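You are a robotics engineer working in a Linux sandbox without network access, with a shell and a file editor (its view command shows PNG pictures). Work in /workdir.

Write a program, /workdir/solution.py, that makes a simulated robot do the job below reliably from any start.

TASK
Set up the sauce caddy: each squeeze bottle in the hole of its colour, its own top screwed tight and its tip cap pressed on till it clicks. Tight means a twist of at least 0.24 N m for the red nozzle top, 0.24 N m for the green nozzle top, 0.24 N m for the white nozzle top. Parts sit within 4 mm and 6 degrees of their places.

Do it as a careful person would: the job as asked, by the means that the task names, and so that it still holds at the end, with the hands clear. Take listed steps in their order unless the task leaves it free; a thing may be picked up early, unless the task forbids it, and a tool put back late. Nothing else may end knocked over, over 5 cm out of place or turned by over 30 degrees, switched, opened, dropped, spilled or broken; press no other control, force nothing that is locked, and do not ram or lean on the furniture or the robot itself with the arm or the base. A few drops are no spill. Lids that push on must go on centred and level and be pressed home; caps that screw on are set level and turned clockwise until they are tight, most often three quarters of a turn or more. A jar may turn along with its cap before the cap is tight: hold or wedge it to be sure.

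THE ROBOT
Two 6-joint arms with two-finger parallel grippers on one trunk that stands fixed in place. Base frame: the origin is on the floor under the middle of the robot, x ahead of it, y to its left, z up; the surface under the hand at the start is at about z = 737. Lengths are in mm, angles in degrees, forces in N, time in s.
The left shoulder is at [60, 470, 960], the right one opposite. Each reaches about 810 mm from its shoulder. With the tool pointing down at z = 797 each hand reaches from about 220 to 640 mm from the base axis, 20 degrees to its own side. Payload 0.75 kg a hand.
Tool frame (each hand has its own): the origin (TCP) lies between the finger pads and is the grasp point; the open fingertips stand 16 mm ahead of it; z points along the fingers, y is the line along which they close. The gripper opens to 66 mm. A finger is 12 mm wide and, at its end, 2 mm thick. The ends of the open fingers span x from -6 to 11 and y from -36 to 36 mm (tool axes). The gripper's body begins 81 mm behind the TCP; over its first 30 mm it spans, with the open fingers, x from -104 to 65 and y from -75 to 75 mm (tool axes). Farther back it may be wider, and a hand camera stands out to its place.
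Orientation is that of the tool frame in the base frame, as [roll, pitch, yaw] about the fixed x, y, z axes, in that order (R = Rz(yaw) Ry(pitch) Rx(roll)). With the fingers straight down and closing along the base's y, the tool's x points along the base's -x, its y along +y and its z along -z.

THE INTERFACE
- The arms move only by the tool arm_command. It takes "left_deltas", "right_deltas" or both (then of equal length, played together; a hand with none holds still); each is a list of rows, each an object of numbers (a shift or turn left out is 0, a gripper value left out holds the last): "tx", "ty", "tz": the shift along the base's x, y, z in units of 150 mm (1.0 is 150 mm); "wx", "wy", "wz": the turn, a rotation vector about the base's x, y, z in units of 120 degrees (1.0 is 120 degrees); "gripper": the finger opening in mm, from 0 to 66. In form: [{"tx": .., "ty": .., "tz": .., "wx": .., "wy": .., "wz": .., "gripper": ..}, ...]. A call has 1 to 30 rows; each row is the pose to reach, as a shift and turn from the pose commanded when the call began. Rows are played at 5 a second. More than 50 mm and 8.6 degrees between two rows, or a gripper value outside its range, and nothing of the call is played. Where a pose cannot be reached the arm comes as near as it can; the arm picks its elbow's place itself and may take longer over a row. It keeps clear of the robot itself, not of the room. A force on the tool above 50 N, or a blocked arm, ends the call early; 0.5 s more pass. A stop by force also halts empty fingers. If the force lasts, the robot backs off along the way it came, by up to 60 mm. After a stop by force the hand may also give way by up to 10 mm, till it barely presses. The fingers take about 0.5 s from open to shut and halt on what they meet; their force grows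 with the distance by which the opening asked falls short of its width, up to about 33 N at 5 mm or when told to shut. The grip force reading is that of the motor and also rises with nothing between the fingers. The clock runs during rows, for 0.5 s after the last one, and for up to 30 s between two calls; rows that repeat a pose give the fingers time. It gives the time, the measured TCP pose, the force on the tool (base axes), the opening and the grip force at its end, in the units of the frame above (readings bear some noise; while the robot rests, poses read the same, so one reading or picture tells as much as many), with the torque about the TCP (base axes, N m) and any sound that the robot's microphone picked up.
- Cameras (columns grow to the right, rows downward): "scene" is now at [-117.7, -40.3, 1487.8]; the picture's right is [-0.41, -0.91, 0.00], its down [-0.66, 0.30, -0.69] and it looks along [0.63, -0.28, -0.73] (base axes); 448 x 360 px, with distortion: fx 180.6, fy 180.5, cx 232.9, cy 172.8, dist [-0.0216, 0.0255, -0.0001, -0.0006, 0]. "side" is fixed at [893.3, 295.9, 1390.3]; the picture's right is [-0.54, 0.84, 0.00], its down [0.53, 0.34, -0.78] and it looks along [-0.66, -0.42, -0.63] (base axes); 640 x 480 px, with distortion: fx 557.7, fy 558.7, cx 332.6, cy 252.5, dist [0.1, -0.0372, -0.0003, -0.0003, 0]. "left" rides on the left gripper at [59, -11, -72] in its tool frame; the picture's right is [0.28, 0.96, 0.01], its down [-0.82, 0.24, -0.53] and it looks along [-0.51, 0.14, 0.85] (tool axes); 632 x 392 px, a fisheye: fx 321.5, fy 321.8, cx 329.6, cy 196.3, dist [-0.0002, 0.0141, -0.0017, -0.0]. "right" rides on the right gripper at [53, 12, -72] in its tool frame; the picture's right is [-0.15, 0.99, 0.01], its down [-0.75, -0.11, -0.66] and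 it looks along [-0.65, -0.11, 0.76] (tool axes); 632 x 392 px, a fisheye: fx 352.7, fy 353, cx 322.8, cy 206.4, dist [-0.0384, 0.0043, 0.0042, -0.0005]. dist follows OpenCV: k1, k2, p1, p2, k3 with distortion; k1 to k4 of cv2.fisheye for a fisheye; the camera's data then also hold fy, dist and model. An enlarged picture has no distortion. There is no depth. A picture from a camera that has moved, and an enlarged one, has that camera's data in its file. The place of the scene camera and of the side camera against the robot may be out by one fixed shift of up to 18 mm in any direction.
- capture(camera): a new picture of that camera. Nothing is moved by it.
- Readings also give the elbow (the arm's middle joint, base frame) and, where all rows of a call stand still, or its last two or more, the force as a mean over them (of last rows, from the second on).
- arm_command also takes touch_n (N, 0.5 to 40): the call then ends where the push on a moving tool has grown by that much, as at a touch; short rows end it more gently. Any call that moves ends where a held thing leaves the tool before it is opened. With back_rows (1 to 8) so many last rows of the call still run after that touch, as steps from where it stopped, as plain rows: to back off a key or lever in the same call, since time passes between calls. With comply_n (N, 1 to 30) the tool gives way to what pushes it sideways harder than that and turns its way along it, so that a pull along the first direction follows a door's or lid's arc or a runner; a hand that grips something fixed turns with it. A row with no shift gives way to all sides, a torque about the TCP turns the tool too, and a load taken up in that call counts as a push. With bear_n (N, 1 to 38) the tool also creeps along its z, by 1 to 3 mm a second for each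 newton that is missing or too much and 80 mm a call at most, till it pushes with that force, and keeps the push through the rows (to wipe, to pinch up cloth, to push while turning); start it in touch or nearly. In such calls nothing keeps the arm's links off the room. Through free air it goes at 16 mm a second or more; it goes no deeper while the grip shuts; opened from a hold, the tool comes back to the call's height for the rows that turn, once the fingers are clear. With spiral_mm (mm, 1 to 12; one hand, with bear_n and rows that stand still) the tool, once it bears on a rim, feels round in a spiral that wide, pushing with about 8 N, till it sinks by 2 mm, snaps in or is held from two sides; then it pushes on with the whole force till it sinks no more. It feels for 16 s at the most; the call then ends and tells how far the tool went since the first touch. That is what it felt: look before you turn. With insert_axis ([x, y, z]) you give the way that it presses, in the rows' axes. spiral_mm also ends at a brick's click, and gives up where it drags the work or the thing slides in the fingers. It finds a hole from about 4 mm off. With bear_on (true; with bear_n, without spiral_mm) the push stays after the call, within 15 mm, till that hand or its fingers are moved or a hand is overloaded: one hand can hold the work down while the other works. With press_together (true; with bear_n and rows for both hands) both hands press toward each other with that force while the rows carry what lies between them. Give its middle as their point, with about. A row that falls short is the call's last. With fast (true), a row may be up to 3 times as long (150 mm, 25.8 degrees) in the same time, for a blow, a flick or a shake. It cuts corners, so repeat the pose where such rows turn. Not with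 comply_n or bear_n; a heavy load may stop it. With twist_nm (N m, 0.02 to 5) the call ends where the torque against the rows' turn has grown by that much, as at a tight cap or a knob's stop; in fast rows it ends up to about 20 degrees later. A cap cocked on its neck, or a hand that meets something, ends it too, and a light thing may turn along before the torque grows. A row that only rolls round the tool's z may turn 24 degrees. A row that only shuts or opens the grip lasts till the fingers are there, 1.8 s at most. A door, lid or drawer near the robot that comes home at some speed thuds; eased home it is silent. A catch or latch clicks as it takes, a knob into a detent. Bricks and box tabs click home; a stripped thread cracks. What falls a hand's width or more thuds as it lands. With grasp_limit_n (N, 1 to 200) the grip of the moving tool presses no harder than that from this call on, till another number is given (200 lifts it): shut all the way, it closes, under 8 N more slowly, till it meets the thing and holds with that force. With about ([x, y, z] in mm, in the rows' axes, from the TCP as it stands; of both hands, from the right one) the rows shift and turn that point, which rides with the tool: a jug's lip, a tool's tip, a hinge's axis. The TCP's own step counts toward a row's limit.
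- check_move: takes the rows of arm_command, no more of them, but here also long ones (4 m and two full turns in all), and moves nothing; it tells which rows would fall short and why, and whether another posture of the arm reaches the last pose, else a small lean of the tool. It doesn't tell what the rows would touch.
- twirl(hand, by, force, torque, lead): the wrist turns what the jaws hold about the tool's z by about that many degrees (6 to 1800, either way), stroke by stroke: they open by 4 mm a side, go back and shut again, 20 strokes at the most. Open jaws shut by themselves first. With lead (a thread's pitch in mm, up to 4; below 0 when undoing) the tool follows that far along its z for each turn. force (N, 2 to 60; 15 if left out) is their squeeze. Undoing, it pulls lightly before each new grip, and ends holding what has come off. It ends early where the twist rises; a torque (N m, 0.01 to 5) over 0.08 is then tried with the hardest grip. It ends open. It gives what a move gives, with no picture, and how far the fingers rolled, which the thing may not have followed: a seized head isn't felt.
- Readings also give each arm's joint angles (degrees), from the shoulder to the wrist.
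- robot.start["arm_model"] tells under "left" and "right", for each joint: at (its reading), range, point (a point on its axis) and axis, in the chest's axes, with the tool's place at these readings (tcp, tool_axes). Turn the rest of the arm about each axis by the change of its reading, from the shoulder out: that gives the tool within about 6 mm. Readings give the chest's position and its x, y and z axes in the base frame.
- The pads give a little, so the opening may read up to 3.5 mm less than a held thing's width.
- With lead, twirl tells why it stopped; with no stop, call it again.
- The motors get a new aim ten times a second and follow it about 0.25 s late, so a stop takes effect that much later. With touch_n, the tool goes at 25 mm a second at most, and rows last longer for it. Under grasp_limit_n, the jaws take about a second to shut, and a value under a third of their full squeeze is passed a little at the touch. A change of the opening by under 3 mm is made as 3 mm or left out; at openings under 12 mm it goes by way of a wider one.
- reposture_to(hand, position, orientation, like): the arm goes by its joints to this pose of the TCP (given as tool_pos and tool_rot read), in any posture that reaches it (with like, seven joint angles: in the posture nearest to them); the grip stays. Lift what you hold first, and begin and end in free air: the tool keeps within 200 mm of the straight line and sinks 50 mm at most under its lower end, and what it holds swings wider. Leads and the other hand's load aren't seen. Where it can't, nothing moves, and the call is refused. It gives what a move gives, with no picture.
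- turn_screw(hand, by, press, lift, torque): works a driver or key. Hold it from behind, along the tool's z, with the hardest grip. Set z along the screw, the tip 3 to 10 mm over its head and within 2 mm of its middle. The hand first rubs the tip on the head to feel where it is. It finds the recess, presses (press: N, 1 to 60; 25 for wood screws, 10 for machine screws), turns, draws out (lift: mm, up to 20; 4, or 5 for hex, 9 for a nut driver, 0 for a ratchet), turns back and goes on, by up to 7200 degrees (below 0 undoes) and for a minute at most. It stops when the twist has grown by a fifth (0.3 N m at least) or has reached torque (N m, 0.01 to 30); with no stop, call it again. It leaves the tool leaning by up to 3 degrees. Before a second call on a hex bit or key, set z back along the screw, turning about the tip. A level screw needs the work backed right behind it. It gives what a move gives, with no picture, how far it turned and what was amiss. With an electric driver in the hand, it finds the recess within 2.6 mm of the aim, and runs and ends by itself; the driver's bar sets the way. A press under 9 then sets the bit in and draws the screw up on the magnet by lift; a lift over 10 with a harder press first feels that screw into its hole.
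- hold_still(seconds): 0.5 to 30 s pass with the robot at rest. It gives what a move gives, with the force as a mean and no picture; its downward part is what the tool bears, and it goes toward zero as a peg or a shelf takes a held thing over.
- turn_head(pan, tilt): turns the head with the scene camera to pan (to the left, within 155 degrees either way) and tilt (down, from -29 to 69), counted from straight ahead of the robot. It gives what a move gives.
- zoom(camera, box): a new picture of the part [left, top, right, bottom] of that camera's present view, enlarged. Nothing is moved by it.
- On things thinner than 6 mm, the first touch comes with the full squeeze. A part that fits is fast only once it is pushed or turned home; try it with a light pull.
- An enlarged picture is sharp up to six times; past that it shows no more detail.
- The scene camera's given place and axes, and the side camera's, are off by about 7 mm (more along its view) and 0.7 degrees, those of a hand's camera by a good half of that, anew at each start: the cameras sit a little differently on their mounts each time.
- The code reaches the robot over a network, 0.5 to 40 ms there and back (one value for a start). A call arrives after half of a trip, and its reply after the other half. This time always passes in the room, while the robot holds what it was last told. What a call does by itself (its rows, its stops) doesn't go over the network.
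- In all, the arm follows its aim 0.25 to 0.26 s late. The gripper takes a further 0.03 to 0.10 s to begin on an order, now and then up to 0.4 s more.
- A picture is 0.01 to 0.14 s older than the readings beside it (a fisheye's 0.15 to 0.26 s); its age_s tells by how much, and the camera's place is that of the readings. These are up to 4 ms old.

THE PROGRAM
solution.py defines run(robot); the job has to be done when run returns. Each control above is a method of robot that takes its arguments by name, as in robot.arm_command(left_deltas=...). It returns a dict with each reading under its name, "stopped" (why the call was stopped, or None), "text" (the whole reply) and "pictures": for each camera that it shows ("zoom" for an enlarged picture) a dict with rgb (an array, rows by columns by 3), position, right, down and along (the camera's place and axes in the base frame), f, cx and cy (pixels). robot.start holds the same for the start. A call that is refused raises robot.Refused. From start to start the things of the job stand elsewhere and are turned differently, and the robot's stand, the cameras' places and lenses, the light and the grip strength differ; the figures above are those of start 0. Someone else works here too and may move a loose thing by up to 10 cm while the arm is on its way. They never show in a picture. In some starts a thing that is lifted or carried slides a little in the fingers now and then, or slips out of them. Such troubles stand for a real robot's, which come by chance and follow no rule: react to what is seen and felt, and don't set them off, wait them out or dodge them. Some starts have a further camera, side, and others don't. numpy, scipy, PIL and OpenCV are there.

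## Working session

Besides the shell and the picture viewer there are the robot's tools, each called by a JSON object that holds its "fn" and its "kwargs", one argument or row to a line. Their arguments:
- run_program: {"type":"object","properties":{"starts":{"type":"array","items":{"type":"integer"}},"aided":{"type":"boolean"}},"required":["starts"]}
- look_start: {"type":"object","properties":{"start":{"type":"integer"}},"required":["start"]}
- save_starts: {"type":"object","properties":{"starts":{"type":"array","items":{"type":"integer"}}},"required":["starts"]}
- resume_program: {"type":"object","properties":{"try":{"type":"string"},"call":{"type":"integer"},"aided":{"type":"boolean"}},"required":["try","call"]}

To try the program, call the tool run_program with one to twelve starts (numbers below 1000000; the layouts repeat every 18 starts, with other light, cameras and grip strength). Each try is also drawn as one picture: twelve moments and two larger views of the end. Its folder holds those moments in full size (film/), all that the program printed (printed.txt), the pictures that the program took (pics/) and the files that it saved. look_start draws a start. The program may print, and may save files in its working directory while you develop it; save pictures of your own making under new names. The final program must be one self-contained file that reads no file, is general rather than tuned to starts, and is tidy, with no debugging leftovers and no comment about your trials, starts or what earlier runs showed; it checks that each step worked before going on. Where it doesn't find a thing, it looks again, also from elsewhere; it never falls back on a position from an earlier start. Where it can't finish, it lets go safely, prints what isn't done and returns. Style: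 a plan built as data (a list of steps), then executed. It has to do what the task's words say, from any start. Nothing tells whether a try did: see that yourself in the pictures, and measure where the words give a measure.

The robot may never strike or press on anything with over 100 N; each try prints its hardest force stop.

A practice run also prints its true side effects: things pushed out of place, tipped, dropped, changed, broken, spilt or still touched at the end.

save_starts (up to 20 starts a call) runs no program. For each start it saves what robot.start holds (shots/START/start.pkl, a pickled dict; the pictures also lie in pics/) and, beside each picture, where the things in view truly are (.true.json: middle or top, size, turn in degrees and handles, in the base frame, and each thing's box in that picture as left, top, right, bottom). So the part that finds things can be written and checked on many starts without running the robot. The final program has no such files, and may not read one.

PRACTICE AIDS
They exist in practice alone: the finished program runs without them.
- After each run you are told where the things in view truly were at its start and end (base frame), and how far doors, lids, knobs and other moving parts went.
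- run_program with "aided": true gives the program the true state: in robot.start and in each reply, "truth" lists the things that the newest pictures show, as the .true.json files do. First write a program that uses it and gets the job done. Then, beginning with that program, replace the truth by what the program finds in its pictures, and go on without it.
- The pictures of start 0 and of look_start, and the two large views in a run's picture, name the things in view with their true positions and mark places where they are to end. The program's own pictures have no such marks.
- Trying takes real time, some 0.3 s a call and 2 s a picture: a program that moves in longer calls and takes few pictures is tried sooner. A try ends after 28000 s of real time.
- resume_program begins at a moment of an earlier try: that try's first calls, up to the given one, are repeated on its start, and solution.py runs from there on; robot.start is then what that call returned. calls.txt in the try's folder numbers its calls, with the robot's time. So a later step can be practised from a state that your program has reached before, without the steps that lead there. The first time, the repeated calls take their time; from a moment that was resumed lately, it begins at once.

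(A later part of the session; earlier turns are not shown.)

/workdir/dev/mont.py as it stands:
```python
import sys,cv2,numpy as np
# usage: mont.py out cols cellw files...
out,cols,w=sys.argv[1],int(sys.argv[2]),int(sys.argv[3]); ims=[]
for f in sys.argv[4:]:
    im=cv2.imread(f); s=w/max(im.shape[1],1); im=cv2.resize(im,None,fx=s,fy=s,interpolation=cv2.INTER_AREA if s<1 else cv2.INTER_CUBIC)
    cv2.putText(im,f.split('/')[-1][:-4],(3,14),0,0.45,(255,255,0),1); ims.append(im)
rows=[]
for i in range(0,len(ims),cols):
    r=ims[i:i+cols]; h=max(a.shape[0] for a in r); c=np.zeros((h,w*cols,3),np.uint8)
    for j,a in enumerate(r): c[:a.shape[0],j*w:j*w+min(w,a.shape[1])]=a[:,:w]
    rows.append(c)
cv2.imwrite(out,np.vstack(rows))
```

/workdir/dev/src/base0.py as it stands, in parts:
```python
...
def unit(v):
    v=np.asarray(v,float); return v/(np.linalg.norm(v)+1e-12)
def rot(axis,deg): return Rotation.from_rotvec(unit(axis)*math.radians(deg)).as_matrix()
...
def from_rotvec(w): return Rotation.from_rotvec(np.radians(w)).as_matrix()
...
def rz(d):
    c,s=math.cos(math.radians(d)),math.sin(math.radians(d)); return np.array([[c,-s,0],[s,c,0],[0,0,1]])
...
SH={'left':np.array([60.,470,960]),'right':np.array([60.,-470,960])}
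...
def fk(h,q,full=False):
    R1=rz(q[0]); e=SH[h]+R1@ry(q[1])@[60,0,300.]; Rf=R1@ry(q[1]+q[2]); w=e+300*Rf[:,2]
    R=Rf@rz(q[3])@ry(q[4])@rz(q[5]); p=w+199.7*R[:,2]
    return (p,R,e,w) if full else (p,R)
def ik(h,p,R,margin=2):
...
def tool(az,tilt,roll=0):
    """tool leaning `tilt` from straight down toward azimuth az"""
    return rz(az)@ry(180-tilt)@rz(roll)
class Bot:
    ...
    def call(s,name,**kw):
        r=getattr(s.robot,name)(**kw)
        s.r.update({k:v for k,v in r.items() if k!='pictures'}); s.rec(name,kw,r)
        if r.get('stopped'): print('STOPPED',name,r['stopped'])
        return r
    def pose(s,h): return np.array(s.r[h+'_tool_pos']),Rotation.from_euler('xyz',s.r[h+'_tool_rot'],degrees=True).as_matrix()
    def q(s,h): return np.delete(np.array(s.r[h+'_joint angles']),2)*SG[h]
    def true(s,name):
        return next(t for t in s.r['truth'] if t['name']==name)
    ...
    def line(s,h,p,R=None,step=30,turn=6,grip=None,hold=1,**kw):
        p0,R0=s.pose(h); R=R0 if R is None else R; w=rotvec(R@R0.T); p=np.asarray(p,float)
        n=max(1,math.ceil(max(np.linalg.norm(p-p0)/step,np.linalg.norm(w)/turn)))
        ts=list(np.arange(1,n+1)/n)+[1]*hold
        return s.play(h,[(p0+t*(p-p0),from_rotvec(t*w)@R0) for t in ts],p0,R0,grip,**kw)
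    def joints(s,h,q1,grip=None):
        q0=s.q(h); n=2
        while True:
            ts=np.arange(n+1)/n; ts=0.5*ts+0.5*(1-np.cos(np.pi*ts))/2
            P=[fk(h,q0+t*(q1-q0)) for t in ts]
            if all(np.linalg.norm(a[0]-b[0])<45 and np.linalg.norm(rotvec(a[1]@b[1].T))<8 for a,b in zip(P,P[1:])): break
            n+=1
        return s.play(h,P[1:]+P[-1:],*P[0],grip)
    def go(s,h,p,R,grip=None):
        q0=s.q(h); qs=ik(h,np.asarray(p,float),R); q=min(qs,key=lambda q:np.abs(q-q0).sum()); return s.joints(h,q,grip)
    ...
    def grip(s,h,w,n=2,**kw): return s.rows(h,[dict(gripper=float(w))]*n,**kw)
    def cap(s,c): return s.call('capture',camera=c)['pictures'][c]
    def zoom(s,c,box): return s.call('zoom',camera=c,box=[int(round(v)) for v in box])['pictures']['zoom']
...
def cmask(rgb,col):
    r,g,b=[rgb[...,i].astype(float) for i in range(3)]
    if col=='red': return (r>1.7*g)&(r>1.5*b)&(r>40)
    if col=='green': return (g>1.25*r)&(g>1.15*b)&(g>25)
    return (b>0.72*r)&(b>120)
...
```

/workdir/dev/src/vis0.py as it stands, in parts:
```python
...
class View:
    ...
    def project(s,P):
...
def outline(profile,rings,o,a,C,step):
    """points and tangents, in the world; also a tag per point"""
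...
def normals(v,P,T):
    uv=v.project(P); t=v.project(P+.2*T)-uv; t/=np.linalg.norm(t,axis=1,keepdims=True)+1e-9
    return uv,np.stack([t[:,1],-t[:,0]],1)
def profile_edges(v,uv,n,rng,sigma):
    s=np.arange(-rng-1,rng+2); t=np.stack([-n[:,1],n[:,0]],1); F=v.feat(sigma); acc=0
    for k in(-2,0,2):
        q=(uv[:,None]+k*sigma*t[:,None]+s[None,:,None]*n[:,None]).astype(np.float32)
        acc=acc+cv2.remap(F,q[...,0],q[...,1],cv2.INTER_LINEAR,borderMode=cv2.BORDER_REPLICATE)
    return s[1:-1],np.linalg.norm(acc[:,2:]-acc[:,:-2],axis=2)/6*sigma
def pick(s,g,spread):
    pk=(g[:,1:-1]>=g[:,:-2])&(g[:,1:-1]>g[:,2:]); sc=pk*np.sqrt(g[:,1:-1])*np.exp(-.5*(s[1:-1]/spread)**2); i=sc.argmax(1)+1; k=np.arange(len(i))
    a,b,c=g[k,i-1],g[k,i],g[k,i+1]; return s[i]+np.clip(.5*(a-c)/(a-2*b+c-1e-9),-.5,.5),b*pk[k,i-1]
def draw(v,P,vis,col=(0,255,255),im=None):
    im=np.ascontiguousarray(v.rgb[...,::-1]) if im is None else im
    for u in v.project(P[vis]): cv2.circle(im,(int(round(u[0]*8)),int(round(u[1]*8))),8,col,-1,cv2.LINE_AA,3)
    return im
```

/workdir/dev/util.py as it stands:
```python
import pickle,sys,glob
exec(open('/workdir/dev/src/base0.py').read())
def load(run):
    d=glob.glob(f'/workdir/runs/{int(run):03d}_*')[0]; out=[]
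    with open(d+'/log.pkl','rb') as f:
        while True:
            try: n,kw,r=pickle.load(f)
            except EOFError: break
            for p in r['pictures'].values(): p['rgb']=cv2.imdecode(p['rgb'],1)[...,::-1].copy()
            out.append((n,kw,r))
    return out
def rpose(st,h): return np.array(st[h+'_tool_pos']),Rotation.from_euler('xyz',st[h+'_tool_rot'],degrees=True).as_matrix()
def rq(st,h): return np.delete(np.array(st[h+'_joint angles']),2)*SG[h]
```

View /workdir/dev/m.png

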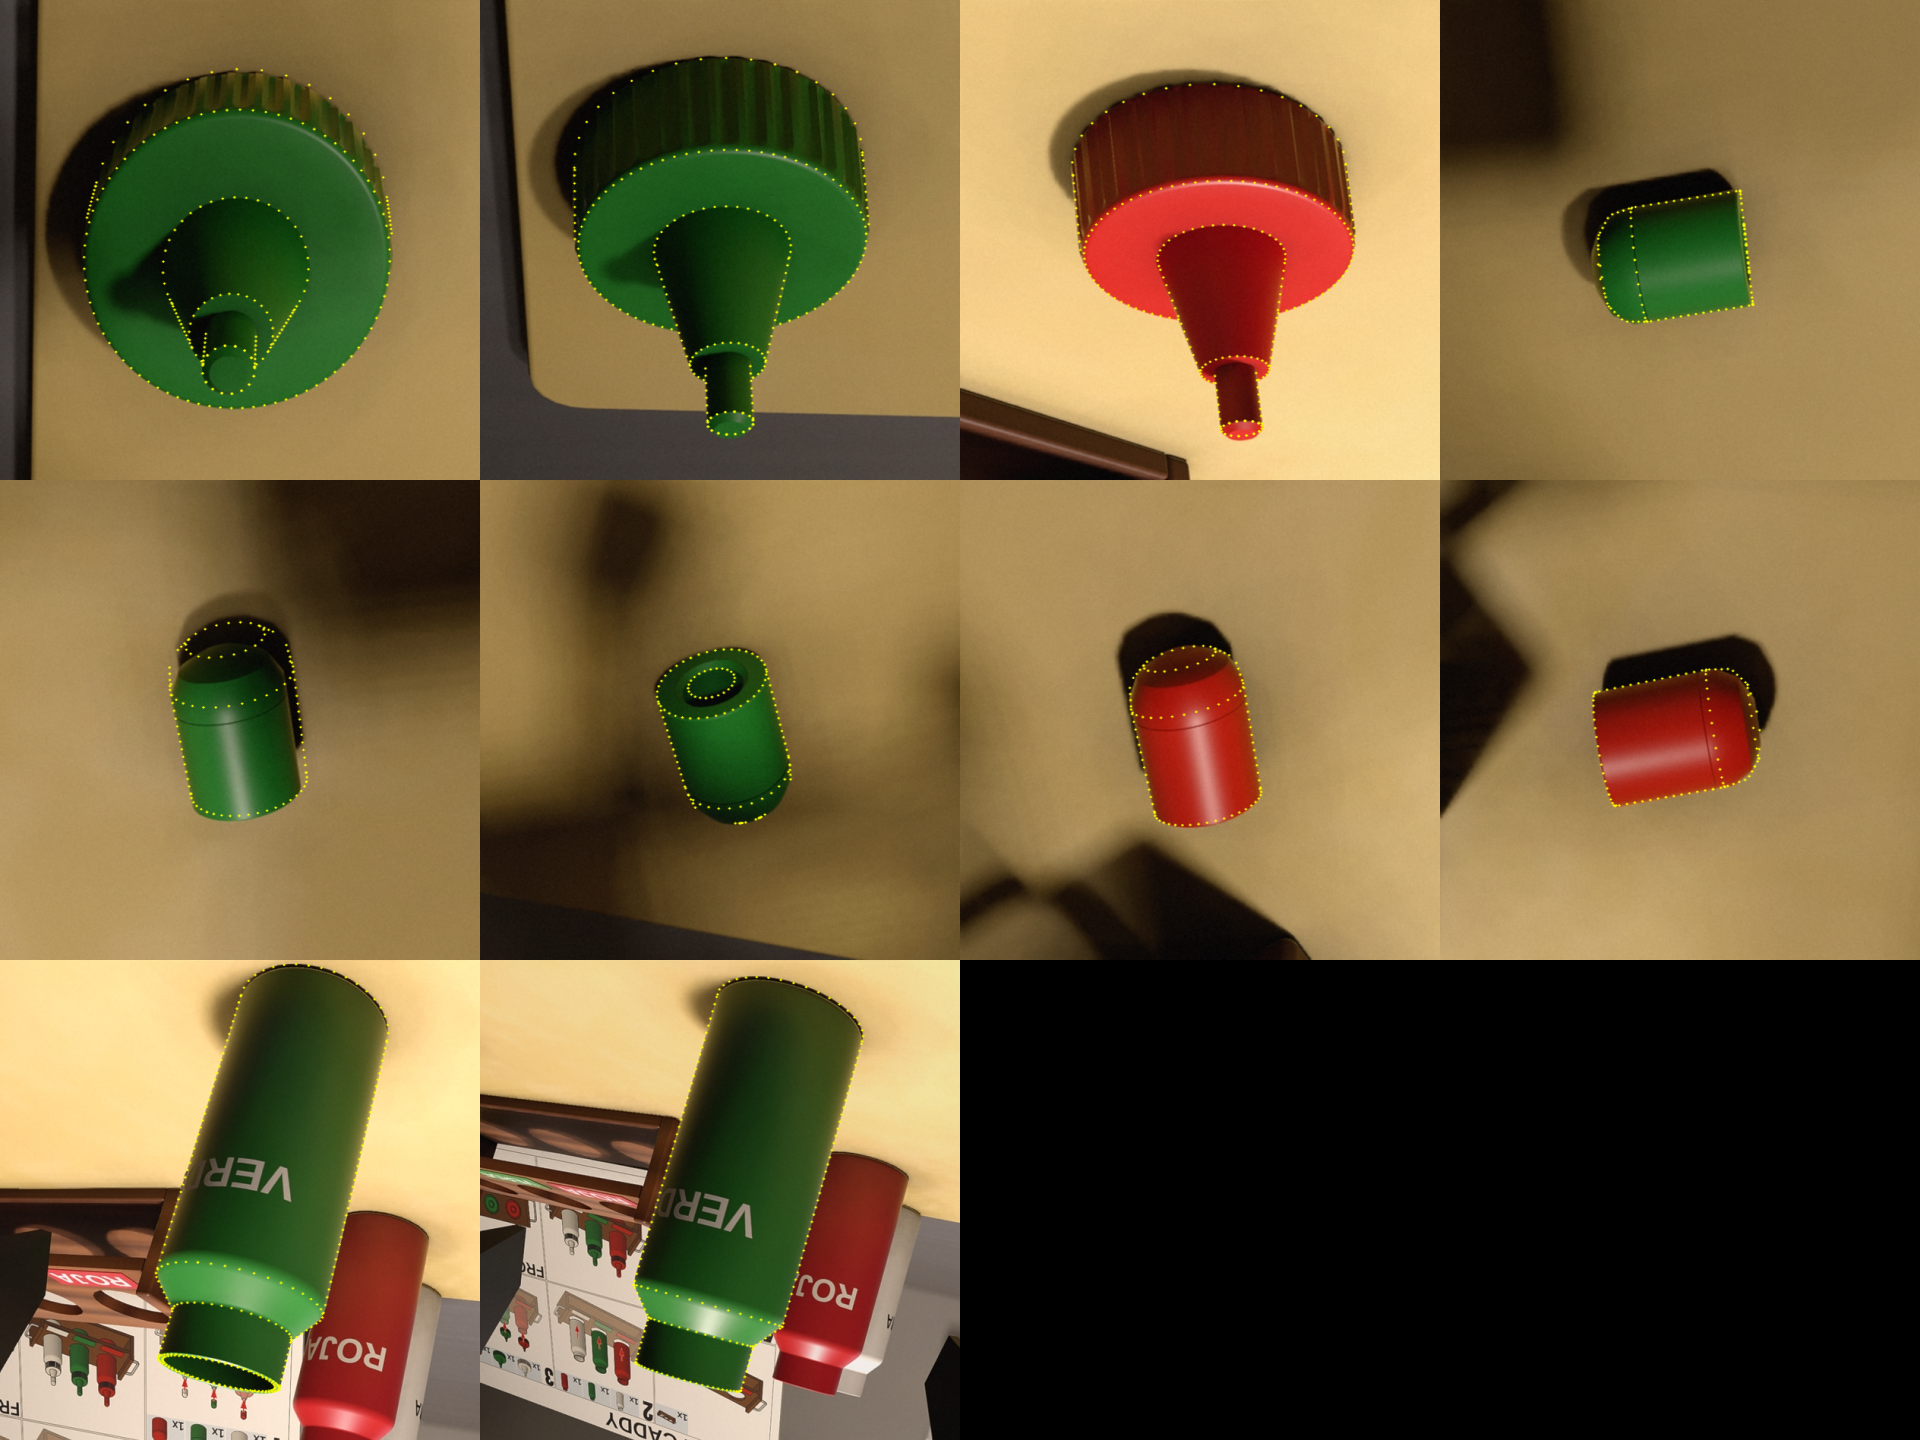

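```bash
cd /workdir; cat >> dev/src/vis0.py <<'E'
TOP=([(23,0),(23,15),(22.6,15.6),(10.8,15.61),(5.8,35.6),(3.45,35.61),(3.45,45.8),(2.6,47)],[(23,0,40),(22.6,15.6,80),(10.8,15.61,40),(5.8,35.6,24),(3.45,45.8,16)],[8,0,0,14,0,8,0])
CAP=([(7,0),(7,13.6),(6.6,16),(4.5,18.2),(0,19)],[(7,0,40),(3.7,-.01,16),(7,13.6,16),(4.5,18.2,20)],[14,3,4,0])
BOT=([(27,0),(27,106.5),(19,116),(19,132)],[(27,0,40),(27,106.5,30),(19,116,30),(19,132,60),(17.7,132.01,40)],[40,6,8])
def sor(m,o,a,C): return outline(m[0],m[1],np.asarray(o,float),np.asarray(a,float),C,m[2])
E
cat > dev/pnp.py <<'E'
exec(open('/workdir/dev/util.py').read()); exec(open('/workdir/dev/src/vis0.py').read())
def things(truth):
    out=[]
    for t in truth:
        c=np.array(t['centre']); col=t['name'].split()[0]
        if 'top' in t['name'] and t['tilt']<3: out.append((col,TOP,c-[0,0,23.5],Z,15))
        if 'squeeze' in t['name']: out.append((col,BOT,c-[0,0,66],Z,66))
        if 'tip cap' in t['name']: out.append((col,([(7,0),(7,19)],[(7,0,12),(7,19,12)],[6]),c-9.5*rz(t['yaw'])@X,rz(t['yaw'])@X,9.5))
    return out
def solve(pic,th,dbg=None):
    v=View(pic); C0,R0=v.C.copy(),v.R.copy()
    def setp(x): v.C=C0+x[:3]; v.R=from_rotvec(x[3:])@R0
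    cent={}
    for col in('red','green'):
        n,lab,st,ce=cv2.connectedComponentsWithStats(cmask(v.rgb,col).astype(np.uint8)); cent[col]=np.array([[*ce[i],st[i,4]] for i in range(1,n) if st[i,4]>25]).reshape(-1,3)
    use=[(col,o+a*m,cv2.contourArea(cv2.convexHull(v.project(sor(M,o,a,v.C)[0]).astype(np.float32)))) for col,M,o,a,m in th if col!='white']
    def cost(x,sp):
        setp(x); out=[]
        for col,P,A in use:
            if len(cent[col])==0: continue
            d=cent[col][:,:2]-v.project(P); e=(d**2).sum(1)+(sp*np.log(cent[col][:,2]/A/.8))**2*2; i=e.argmin(); out+=[*d[i]] if e[i]<(2*sp)**2 else [2*sp,0]
        return np.r_[out,x[:3]/8,x[3:]/1.5]
    rng=np.random.default_rng(0); best=min((least_squares(cost,rng.normal(size=6)*[8,8,5,2,2,2],args=(12,),loss='cauchy',f_scale=4) for _ in range(25)),key=lambda r:r.cost); x=best.x
    for rng,sig in[(7,1.2),(5,1),(3,.8),(2,.8),(2,.8)]:
        setp(x); S=[sor(M,o,a,v.C) for col,M,o,a,m in th]; P=np.vstack([s[0][s[2]] for s in S]); T=np.vstack([s[1][s[2]] for s in S]); uv,n=normals(v,P,T)
        d,s=pick(*profile_edges(v,uv,n,rng,sig),rng/1.5); t=uv+d[:,None]*n; w=np.sqrt(s/(s+.05))*((uv>3)&(uv<v.size-3)).all(1)
        def res(x): setp(x); return np.r_[w*((v.project(P)-t)*n).sum(1),x[:3]/30,x[3:]/6]
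        r=least_squares(res,x,loss='cauchy',f_scale=rng/4); x=r.x
    setp(x); sd=np.sqrt(np.diag(np.linalg.inv(r.jac.T@r.jac)))
    return x,sd,draw(v,P,np.ones(len(P),bool)),v
if __name__=='__main__':
    L=load(3); th=things(L[0][2]['truth']); ims=[]
    for n,kw,r in L:
        if n=='capture':
            h=kw['camera']; x,sd,im,v=solve(r['pictures'][h],th); ims.append(im); p,R=rpose(r['state'],h); C0=r['pictures'][h]['position']
            dp=v.C+from_rotvec(x[3:])@(p-C0)-p; q=rq(r['state'],h); A=rz(q[0])
            print('q',q.round(0),'tcp err(r,t,z)',(A.T@dp).round(1),'rot(r,t,z)',(A.T@x[3:]).round(1),'sd',sd[[0,3]])
    cv2.imwrite('dev/m.png',np.vstack([np.hstack(ims[i:i+3]) for i in(0,3,6,9)]))
E
time python3 dev/pnp.py
```

```text
q [ 33.  -5. 107.  -1.  78.  33.] tcp err(r,t,z) [0.4 7.8 8.2] rot(r,t,z) [-5.4 -1.9 -3.1] sd [1.51 0.16]
q [ 31.  -6. 109.   1.  79. -29.] tcp err(r,t,z) [ 5.4 -7.2  6.3] rot(r,t,z) [-4.5 -0.1 -2.9] sd [1.34 0.22]
q [ 31.  -6. 109.   2.  78. -89.] tcp err(r,t,z) [13.8 -6.1 -1. ] rot(r,t,z) [-6.2 -0.1 -3.2] sd [1.17 0.2 ]
q [ 32.  -5. 107.  -0.  81.  92.] tcp err(r,t,z) [ 3.6 10.2  7.6] rot(r,t,z) [-5.2 -2.9 -3.1] sd [4.43 0.44]
q [ 32.  -5. 108.  -0.  78. 152.] tcp err(r,t,z) [ 1.  -3.6  8.1] rot(r,t,z) [-5.4 -5.8 -5.3] sd [4.37 0.74]
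q [ 48.   4. 106.   1.  71.  48.] tcp err(r,t,z) [-0.1  9.   5.7] rot(r,t,z) [-5.  -2.  -2.5] sd [0.71 0.1 ]
q [ 30.  21.  83.   1.  78. -91.] tcp err(r,t,z) [ 2.4 -5.6  4.8] rot(r,t,z) [-4.8 -2.4 -3.4] sd [0.73 0.16]
q [ 10.  12.  97.   0.  72. -90.] tcp err(r,t,z) [ 7.9 -4.4 18.2] rot(r,t,z) [-6.3 -2.1 -1.9] sd [1.42 0.19]
q [58. 28. 69. -2. 84.  8.] tcp err(r,t,z) [ 6.4  2.1 20.2] rot(r,t,z) [-3.   0.3 -3.5] sd [0.53 0.23]
q [57. 29. 69. -1. 83. 87.] tcp err(r,t,z) [ 6.6  2.2 14.9] rot(r,t,z) [-0.7 -2.3 -2.5] sd [0.75 0.08]
q [ 35.   4. 114.  14.  36. -24.] tcp err(r,t,z) [ 33.6  10.5 -25.6] rot(r,t,z) [-0.7  0.4  1.8] sd [3.48 0.52]
q [ 40.  29.  69.  -3. 100. -10.] tcp err(r,t,z) [ 12.2 -24.    7.9] rot(r,t,z) [ 0.1  0.4 -2.6] sd [1.41 0.24]
real	0m4.568s
user	0m4.652s
sys	0m0.108s
```

View /workdir/dev/m.png

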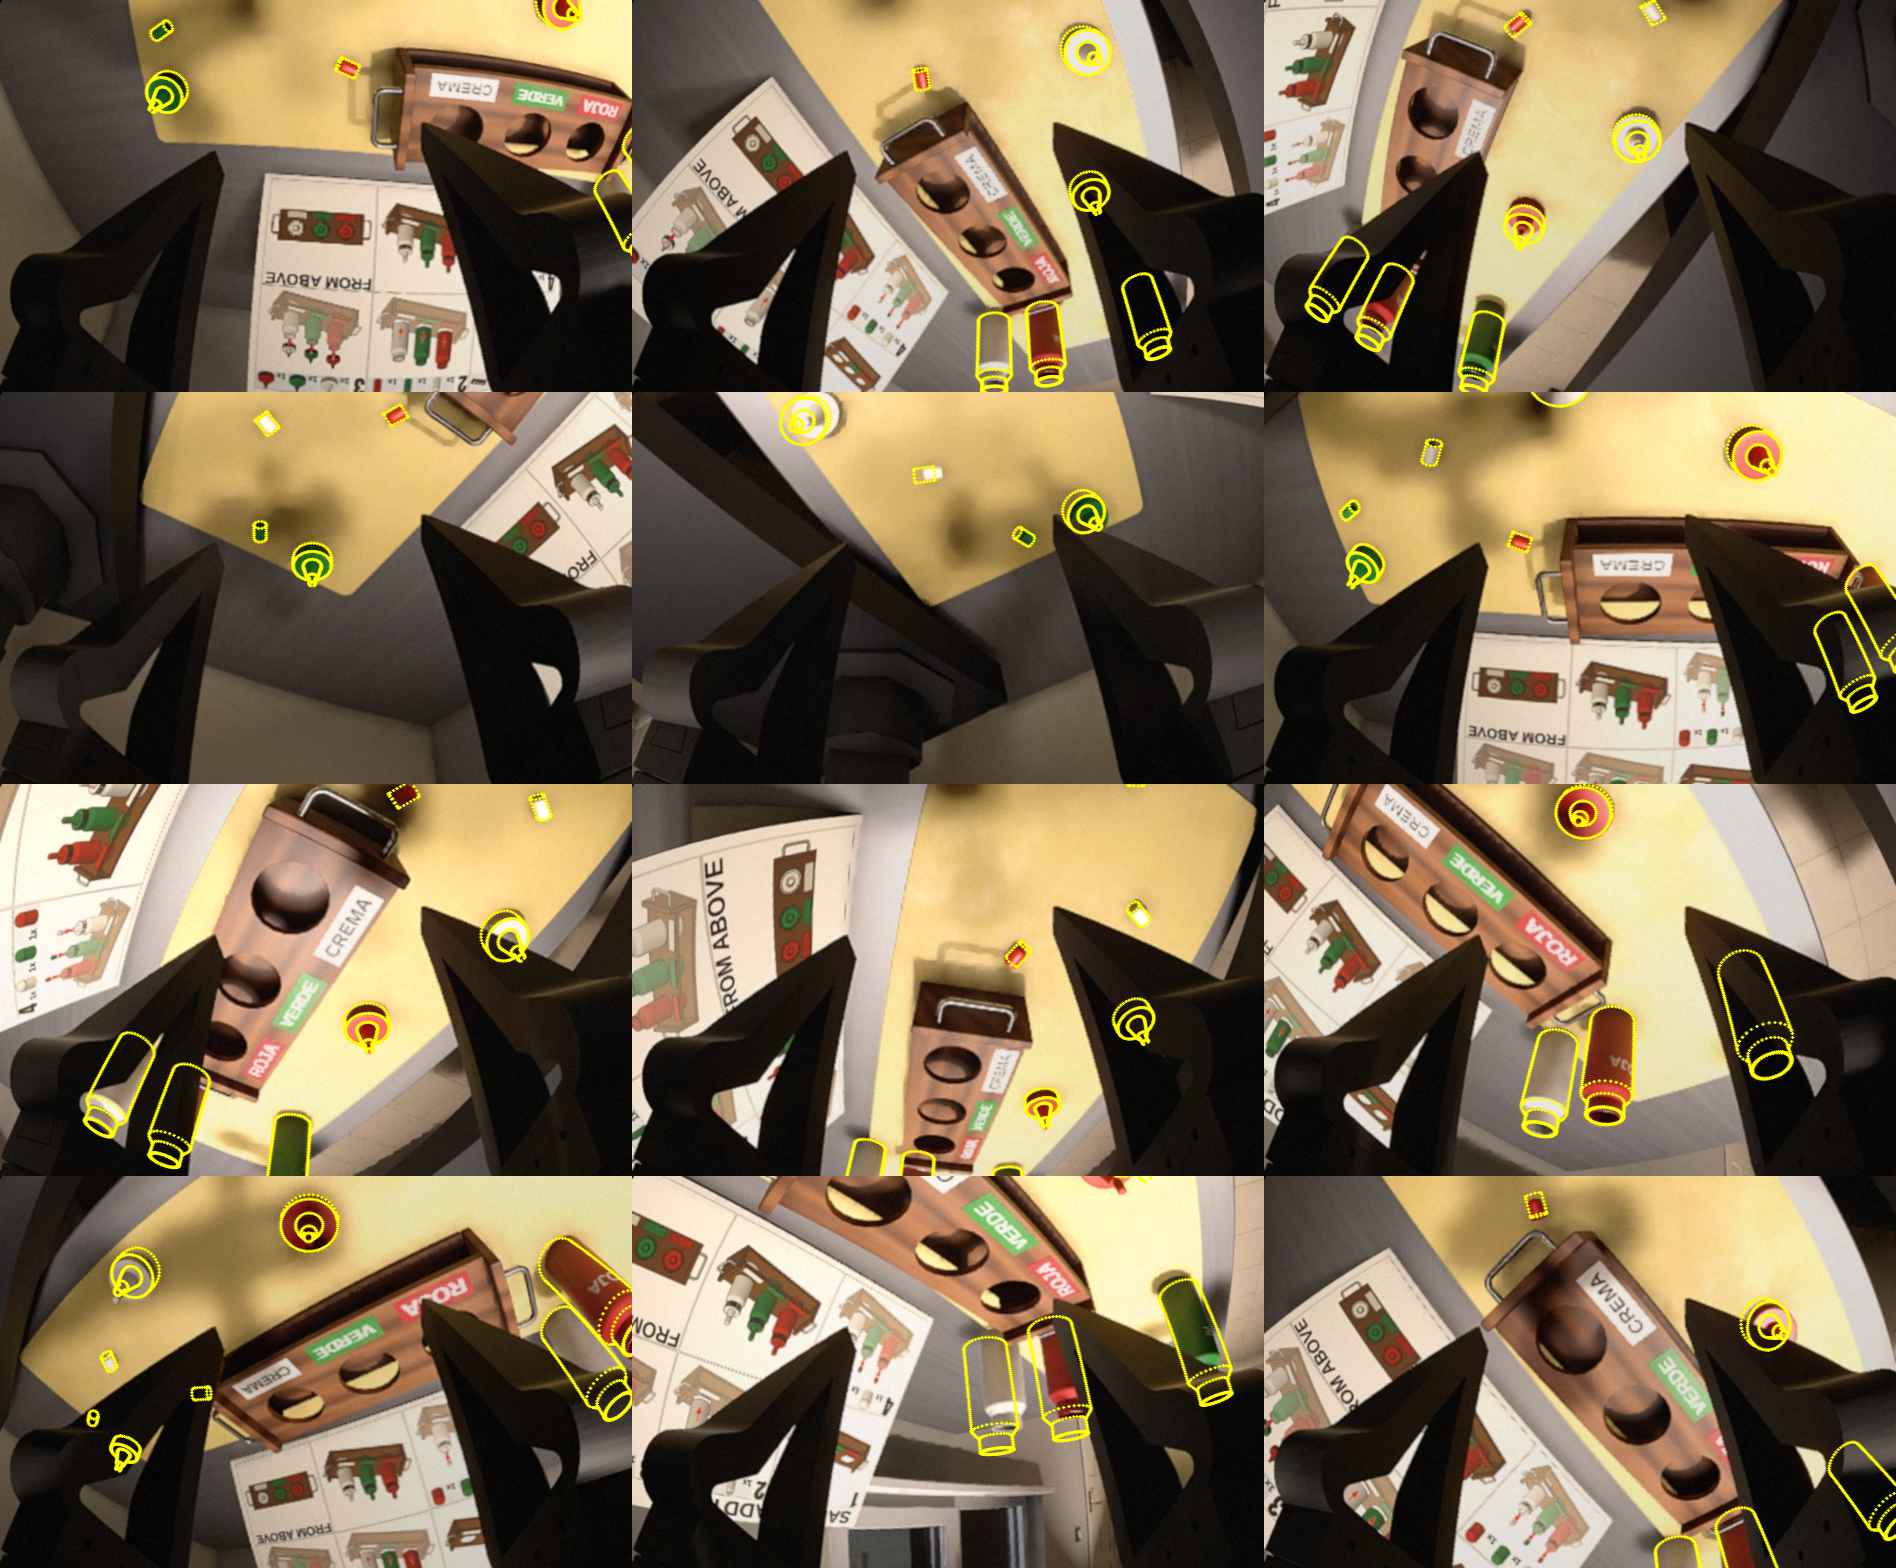

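```bash
cd /workdir; cat > dev/cad0.py <<'E'
exec(open('/workdir/dev/util.py').read()); exec(open('/workdir/dev/src/vis0.py').read())
import json
pic=json.load(open('runs/002_start0/pics/004_zoom.json')); pic['rgb']=cv2.imread('runs/002_start0/pics/004_zoom.png')[...,::-1]; v=View(pic)
xs,ys=np.meshgrid(np.arange(-200,200,.25),np.arange(90,-90,-.25)); P=np.stack([xs,ys,0*xs+56],-1)@rz(-99).T+[468,-115,747]
uv=v.project(P).astype(np.float32); im=cv2.remap(np.ascontiguousarray(v.rgb[...,::-1]),uv[...,0],uv[...,1],cv2.INTER_CUBIC)
for x in range(-200,200,20): cv2.line(im,((x+200)*4,0),((x+200)*4,720),(255,255,0),1); cv2.putText(im,str(x),((x+200)*4+2,12),0,.4,(255,0,0))
for y in range(-80,90,20): cv2.line(im,(0,(90-y)*4),(1600,(90-y)*4),(255,255,0),1); cv2.putText(im,str(y),(2,(90-y)*4-2),0,.4,(255,0,0))
cv2.imwrite('dev/m.png',im)
E
python3 dev/cad0.py
```

```text
(no output)
```

View /workdir/dev/m.png

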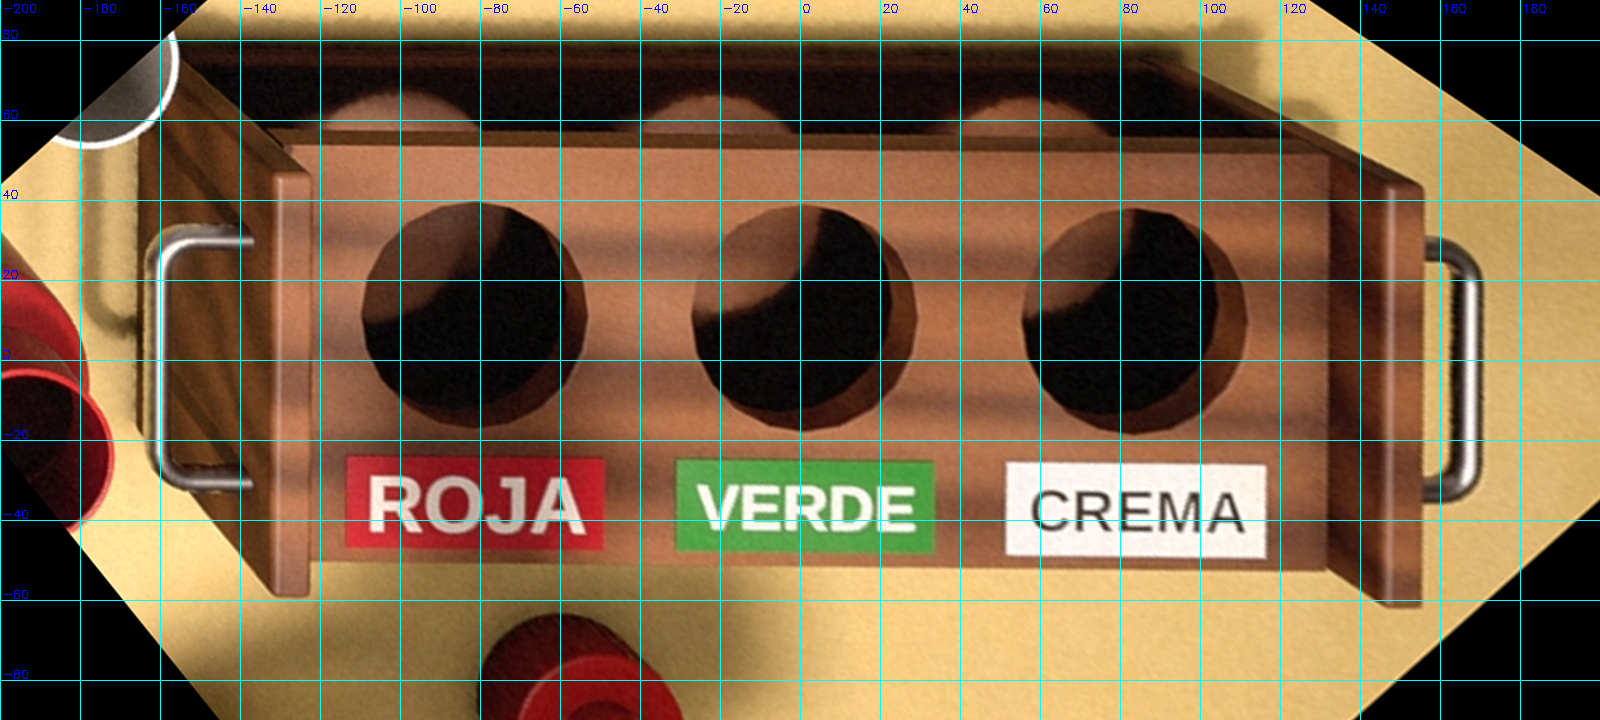

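```bash
cd /workdir
cat > dev/e3.py <<'E'
HULL=np.array([[x,y,z] for x in(-104,65) for y in(-75,75) for z in(-81,-130)]+[[0,36,16],[0,-36,16]],float)
def clear(h,q):
    p,R,e,w=fk(h,q,True); H=p+HULL@R.T
    return H[:,2].min()>915 and (H[:,0]-np.maximum(H[:,2]-950,0)*.5).max()<600 and w[2]>950 and np.hypot(*(w-SH[h])[:2])>170 and np.hypot(*(H-SH[h])[:,:2].T).min()>150 and (H[:,1]*np.sign(SH[h][1])).min()>-230
def run(robot):
    b=Bot(robot); cad=np.array(b.true('wooden sauce caddy')['centre']); rng=np.random.default_rng(int(cad.sum()))
    PK={'left':([300,430,1130],tool(-10,0)),'right':([300,-430,1130],tool(10,0))}
    for h in PK: b.go(h,*PK[h])
    b.call('turn_head',pan=0,tilt=52); c=b.cap('scene'); w=448*c['f']/900/2; hh=w*360/448
    for x in(330,580):
        for y in(340,0,-340):
            u=project(c,[x,y*(1 if x>400 else .95),770])[0]; b.zoom('scene',[u[0]-w,u[1]-hh,u[0]+w,u[1]+hh])
    for h in PK:
        b.go(h,[330,300*np.sign(SH[h][1]),960],tool(0,0))
        for g in(66,30):
            b.grip(h,g); p,R=b.pose(h); c=b.cap(h); u=project(c,p+R@[0,0,5])[0]; b.zoom(h,[u[0]-150,max(0,u[1]-100),u[0]+150,u[1]+100])
        b.grip(h,66); n=0
        for k in range(20000):
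            az=rng.uniform(-180,180); tilt=rng.uniform(0,1)**1.2*75; R=tool(az,tilt,rng.uniform(-180,180))
            d=R@unit([-.35+rng.uniform(-.2,.25),rng.uniform(-.3,.3),1]); p=cad+[0,0,20]-d*rng.uniform(200,380)-R@[52,0,-69]
            if d[2]>-.55: continue
            qs=ik(h,p,R,8); q0=b.q(h)
            if not qs: continue
            q=qs[0] if abs(qs[0][3])<=90 or len(qs)<2 else qs[1]
            if abs(q[3])>100 or abs(q[4])<12 or not all(clear(h,q0+t*(q-q0)) for t in np.linspace(.1,1,10)): continue
            b.joints(h,q); b.cap(h); n+=1
            if n%4==0:
                q=b.q(h); dq=np.sign(q-q0)*[4,4,4,5,5,5]
                if clear(h,q+dq) and ik(h,*fk(h,q+dq)): b.joints(h,q+dq); b.joints(h,q); b.cap(h)
            if n>=16: break
        print(h,n,k); p,R=b.pose(h); b.line(h,p+[0,0,40]); b.go(h,*PK[h])
E
cat dev/src/base0.py dev/e3.py > solution.py
```

```text
(no output)
```

{"fn": "run_program", "kwargs": {
  "starts": [0,1,2,3],
  "aided": true
}}

```text
start 0: the program ran to its end; ended at 142 s after 93 calls; force stops 0; side effects: none; picture: runs/005_start0/film.png
truly, at the start (base frame, mm): wooden sauce caddy middle [468.0, -115.0, 780.0], turned -99.0 degrees; red squeeze bottle middle [530.0, 109.0, 813.0], turned -104.0 degrees; green squeeze bottle middle [370.0, 162.0, 813.0], turned -96.0 degrees; white squeeze bottle middle [612.0, 82.0, 813.0], turned 138.0 degrees; red nozzle top middle [350.0, -72.0, 770.0], turned -143.0 degrees; red tip cap middle [408.0, -294.0, 754.0], turned 54.0 degrees; green nozzle top middle [391.0, -493.0, 770.0], turned -129.0 degrees; green tip cap middle [321.0, -468.0, 754.0], turned 103.0 degrees; white nozzle top middle [266.0, -218.0, 770.0], turned 95.0 degrees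; white tip cap middle [297.0, -342.0, 754.0], turned 141.0 degrees; yellow drying board middle [415.0, -99.0, 742.0], turned -104.0 degrees; sauce caddy leaflet middle [680.0, -240.0, 869.0], turned -104.0 degrees
truly, at the end (base frame, mm): wooden sauce caddy middle [468.0, -115.0, 780.0], turned -99.0 degrees; red squeeze bottle middle [530.0, 109.0, 813.0], turned -104.0 degrees; green squeeze bottle middle [370.0, 162.0, 813.0], turned -96.0 degrees; white squeeze bottle middle [612.0, 82.0, 813.0], turned 138.0 degrees; red nozzle top middle [350.0, -72.0, 770.0], turned -143.0 degrees; red tip cap middle [408.0, -294.0, 754.0], turned 54.0 degrees; green nozzle top middle [391.0, -493.0, 770.0], turned -129.0 degrees; green tip cap middle [321.0, -468.0, 754.0], turned 103.0 degrees; white nozzle top middle [266.0, -218.0, 770.0], turned 95.0 degrees; white tip cap middle [297.0, -342.0, 754.0], turned 141.0 degrees
left 6 19999
right 16 67

start 1: the program ran to its end; ended at 186 s after 123 calls; force stops 0; side effects: none; picture: runs/005_start1/film.png
truly, at the start (base frame, mm): wooden sauce caddy middle [532.0, 32.0, 780.0], turned -107.0 degrees; red squeeze bottle middle [445.0, 402.0, 813.0], turned -144.0 degrees; green squeeze bottle middle [620.0, 261.0, 813.0], turned -2.0 degrees; white squeeze bottle middle [370.0, 118.0, 813.0], turned 8.0 degrees; red nozzle top middle [316.0, -344.0, 771.0], turned -127.0 degrees; red tip cap middle [444.0, -285.0, 754.0], turned 18.0 degrees; green nozzle top middle [378.0, -3.0, 771.0], turned -90.0 degrees; green tip cap middle [343.0, -176.0, 754.0], turned 177.0 degrees; white nozzle top middle [620.0, -207.0, 767.0], turned -130.0 degrees; white tip cap middle [505.0,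 -247.0, 754.0], turned -17.0 degrees; yellow drying board middle [467.0, 31.0, 742.0], turned -93.0 degrees
truly, at the end (base frame, mm): wooden sauce caddy middle [532.0, 32.0, 780.0], turned -107.0 degrees; red squeeze bottle middle [445.0, 402.0, 813.0], turned -144.0 degrees; green squeeze bottle middle [620.0, 261.0, 813.0], turned -2.0 degrees; white squeeze bottle middle [370.0, 118.0, 813.0], turned 8.0 degrees; red nozzle top middle [316.0, -344.0, 771.0], turned -127.0 degrees; red tip cap middle [444.0, -285.0, 754.0], turned 18.0 degrees; green nozzle top middle [378.0, -3.0, 771.0], turned -90.0 degrees; green tip cap middle [343.0, -176.0, 754.0], turned 177.0 degrees; white nozzle top middle [620.0, -207.0, 767.0], turned -130.0 degrees; white tip cap middle [505.0, -247.0, 754.0], turned -17.0 degrees
left 16 130
right 16 264

start 2: the program ran to its end; ended at 220 s after 126 calls; force stops 0; side effects: none; picture: runs/005_start2/film.png
truly, at the start (base frame, mm): wooden sauce caddy middle [522.0, 67.0, 792.0], turned -75.0 degrees; red squeeze bottle middle [306.0, 217.0, 825.0], turned -26.0 degrees; green squeeze bottle middle [317.0, 90.0, 825.0], turned -19.0 degrees; white squeeze bottle middle [512.0, 408.0, 825.0], turned 81.0 degrees; red nozzle top middle [360.0, -93.0, 782.0], turned 86.0 degrees; red tip cap middle [370.0, -283.0, 766.0], turned -129.0 degrees; green nozzle top middle [355.0, -16.0, 782.0], turned 112.0 degrees; green tip cap middle [550.0, -124.0, 766.0], turned 104.0 degrees; white nozzle top middle [567.0, -294.0, 782.0], turned 47.0 degrees; white tip cap middle [578.0, -162.0, 766.0], turned 96.0 degrees; yellow drying board middle [447.0, 93.0, 754.0], turned -87.0 degrees
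truly, at the end (base frame, mm): wooden sauce caddy middle [522.0, 67.0, 792.0], turned -75.0 degrees; red squeeze bottle middle [306.0, 217.0, 825.0], turned -26.0 degrees; green squeeze bottle middle [317.0, 90.0, 825.0], turned -19.0 degrees; white squeeze bottle middle [512.0, 408.0, 825.0], turned 81.0 degrees; red nozzle top middle [360.0, -93.0, 782.0], turned 86.0 degrees; red tip cap middle [370.0, -283.0, 766.0], turned -129.0 degrees; green nozzle top middle [355.0, -16.0, 782.0], turned 112.0 degrees; green tip cap middle [550.0, -124.0, 766.0], turned 104.0 degrees; white nozzle top middle [567.0, -294.0, 782.0], turned 47.0 degrees; white tip cap middle [578.0, -162.0, 766.0], turned 96.0 degrees
left 16 84
right 16 228

start 3: the program ran to its end; ended at 196 s after 119 calls; force stops 0; side effects: none; picture: runs/005_start3/film.png
truly, at the start (base frame, mm): wooden sauce caddy middle [563.0, -18.0, 780.0], turned -90.0 degrees; red squeeze bottle middle [365.0, 23.0, 813.0], turned -132.0 degrees; green squeeze bottle middle [382.0, 320.0, 813.0], turned -135.0 degrees; white squeeze bottle middle [390.0, 134.0, 813.0], turned 5.0 degrees; red nozzle top middle [593.0, -296.0, 770.0], turned -13.0 degrees; red tip cap middle [583.0, -428.0, 754.0], turned 102.0 degrees; green nozzle top middle [387.0, -88.0, 770.0], turned 163.0 degrees; green tip cap middle [488.0, -280.0, 754.0], turned 121.0 degrees; white nozzle top middle [418.0, -221.0, 770.0], turned 10.0 degrees; white tip cap middle [360.0, -380.0, 754.0], turned 137.0 degrees; yellow drying board middle [491.0, -42.0, 742.0], turned -90.0 degrees
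truly, at the end (base frame, mm): wooden sauce caddy middle [563.0, -18.0, 780.0], turned -90.0 degrees; red squeeze bottle middle [365.0, 23.0, 813.0], turned -132.0 degrees; green squeeze bottle middle [382.0, 320.0, 813.0], turned -135.0 degrees; white squeeze bottle middle [390.0, 134.0, 813.0], turned 5.0 degrees; red nozzle top middle [593.0, -296.0, 770.0], turned -13.0 degrees; red tip cap middle [583.0, -428.0, 754.0], turned 102.0 degrees; green nozzle top middle [387.0, -88.0, 770.0], turned 163.0 degrees; green tip cap middle [488.0, -280.0, 754.0], turned 121.0 degrees; white nozzle top middle [418.0, -221.0, 770.0], turned 10.0 degrees; white tip cap middle [360.0, -380.0, 754.0], turned 137.0 degrees
left 16 520
right 16 265
```

```bash
cd /workdir; ls runs; cat runs/00[5-8]*/printed.txt
```

```text
002_start0
003_start0
004_start0
005_start0
005_start1
005_start2
005_start3
left 6 19999
right 16 67
left 16 130
right 16 264
left 16 84
right 16 228
left 16 520
right 16 265
```

```bash
cd /workdir; python3 dev/mont.py dev/m.png 6 320 $(for s in 0 1 2 3; do ls runs/005_start$s/pics/*zoom.png | head -6; done); python3 dev/mont.py dev/m2.png 4 400 $(for s in 0 1; do ls runs/005_start$s/pics/*zoom.png | tail -4; done)
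```

```text
(no output)
```

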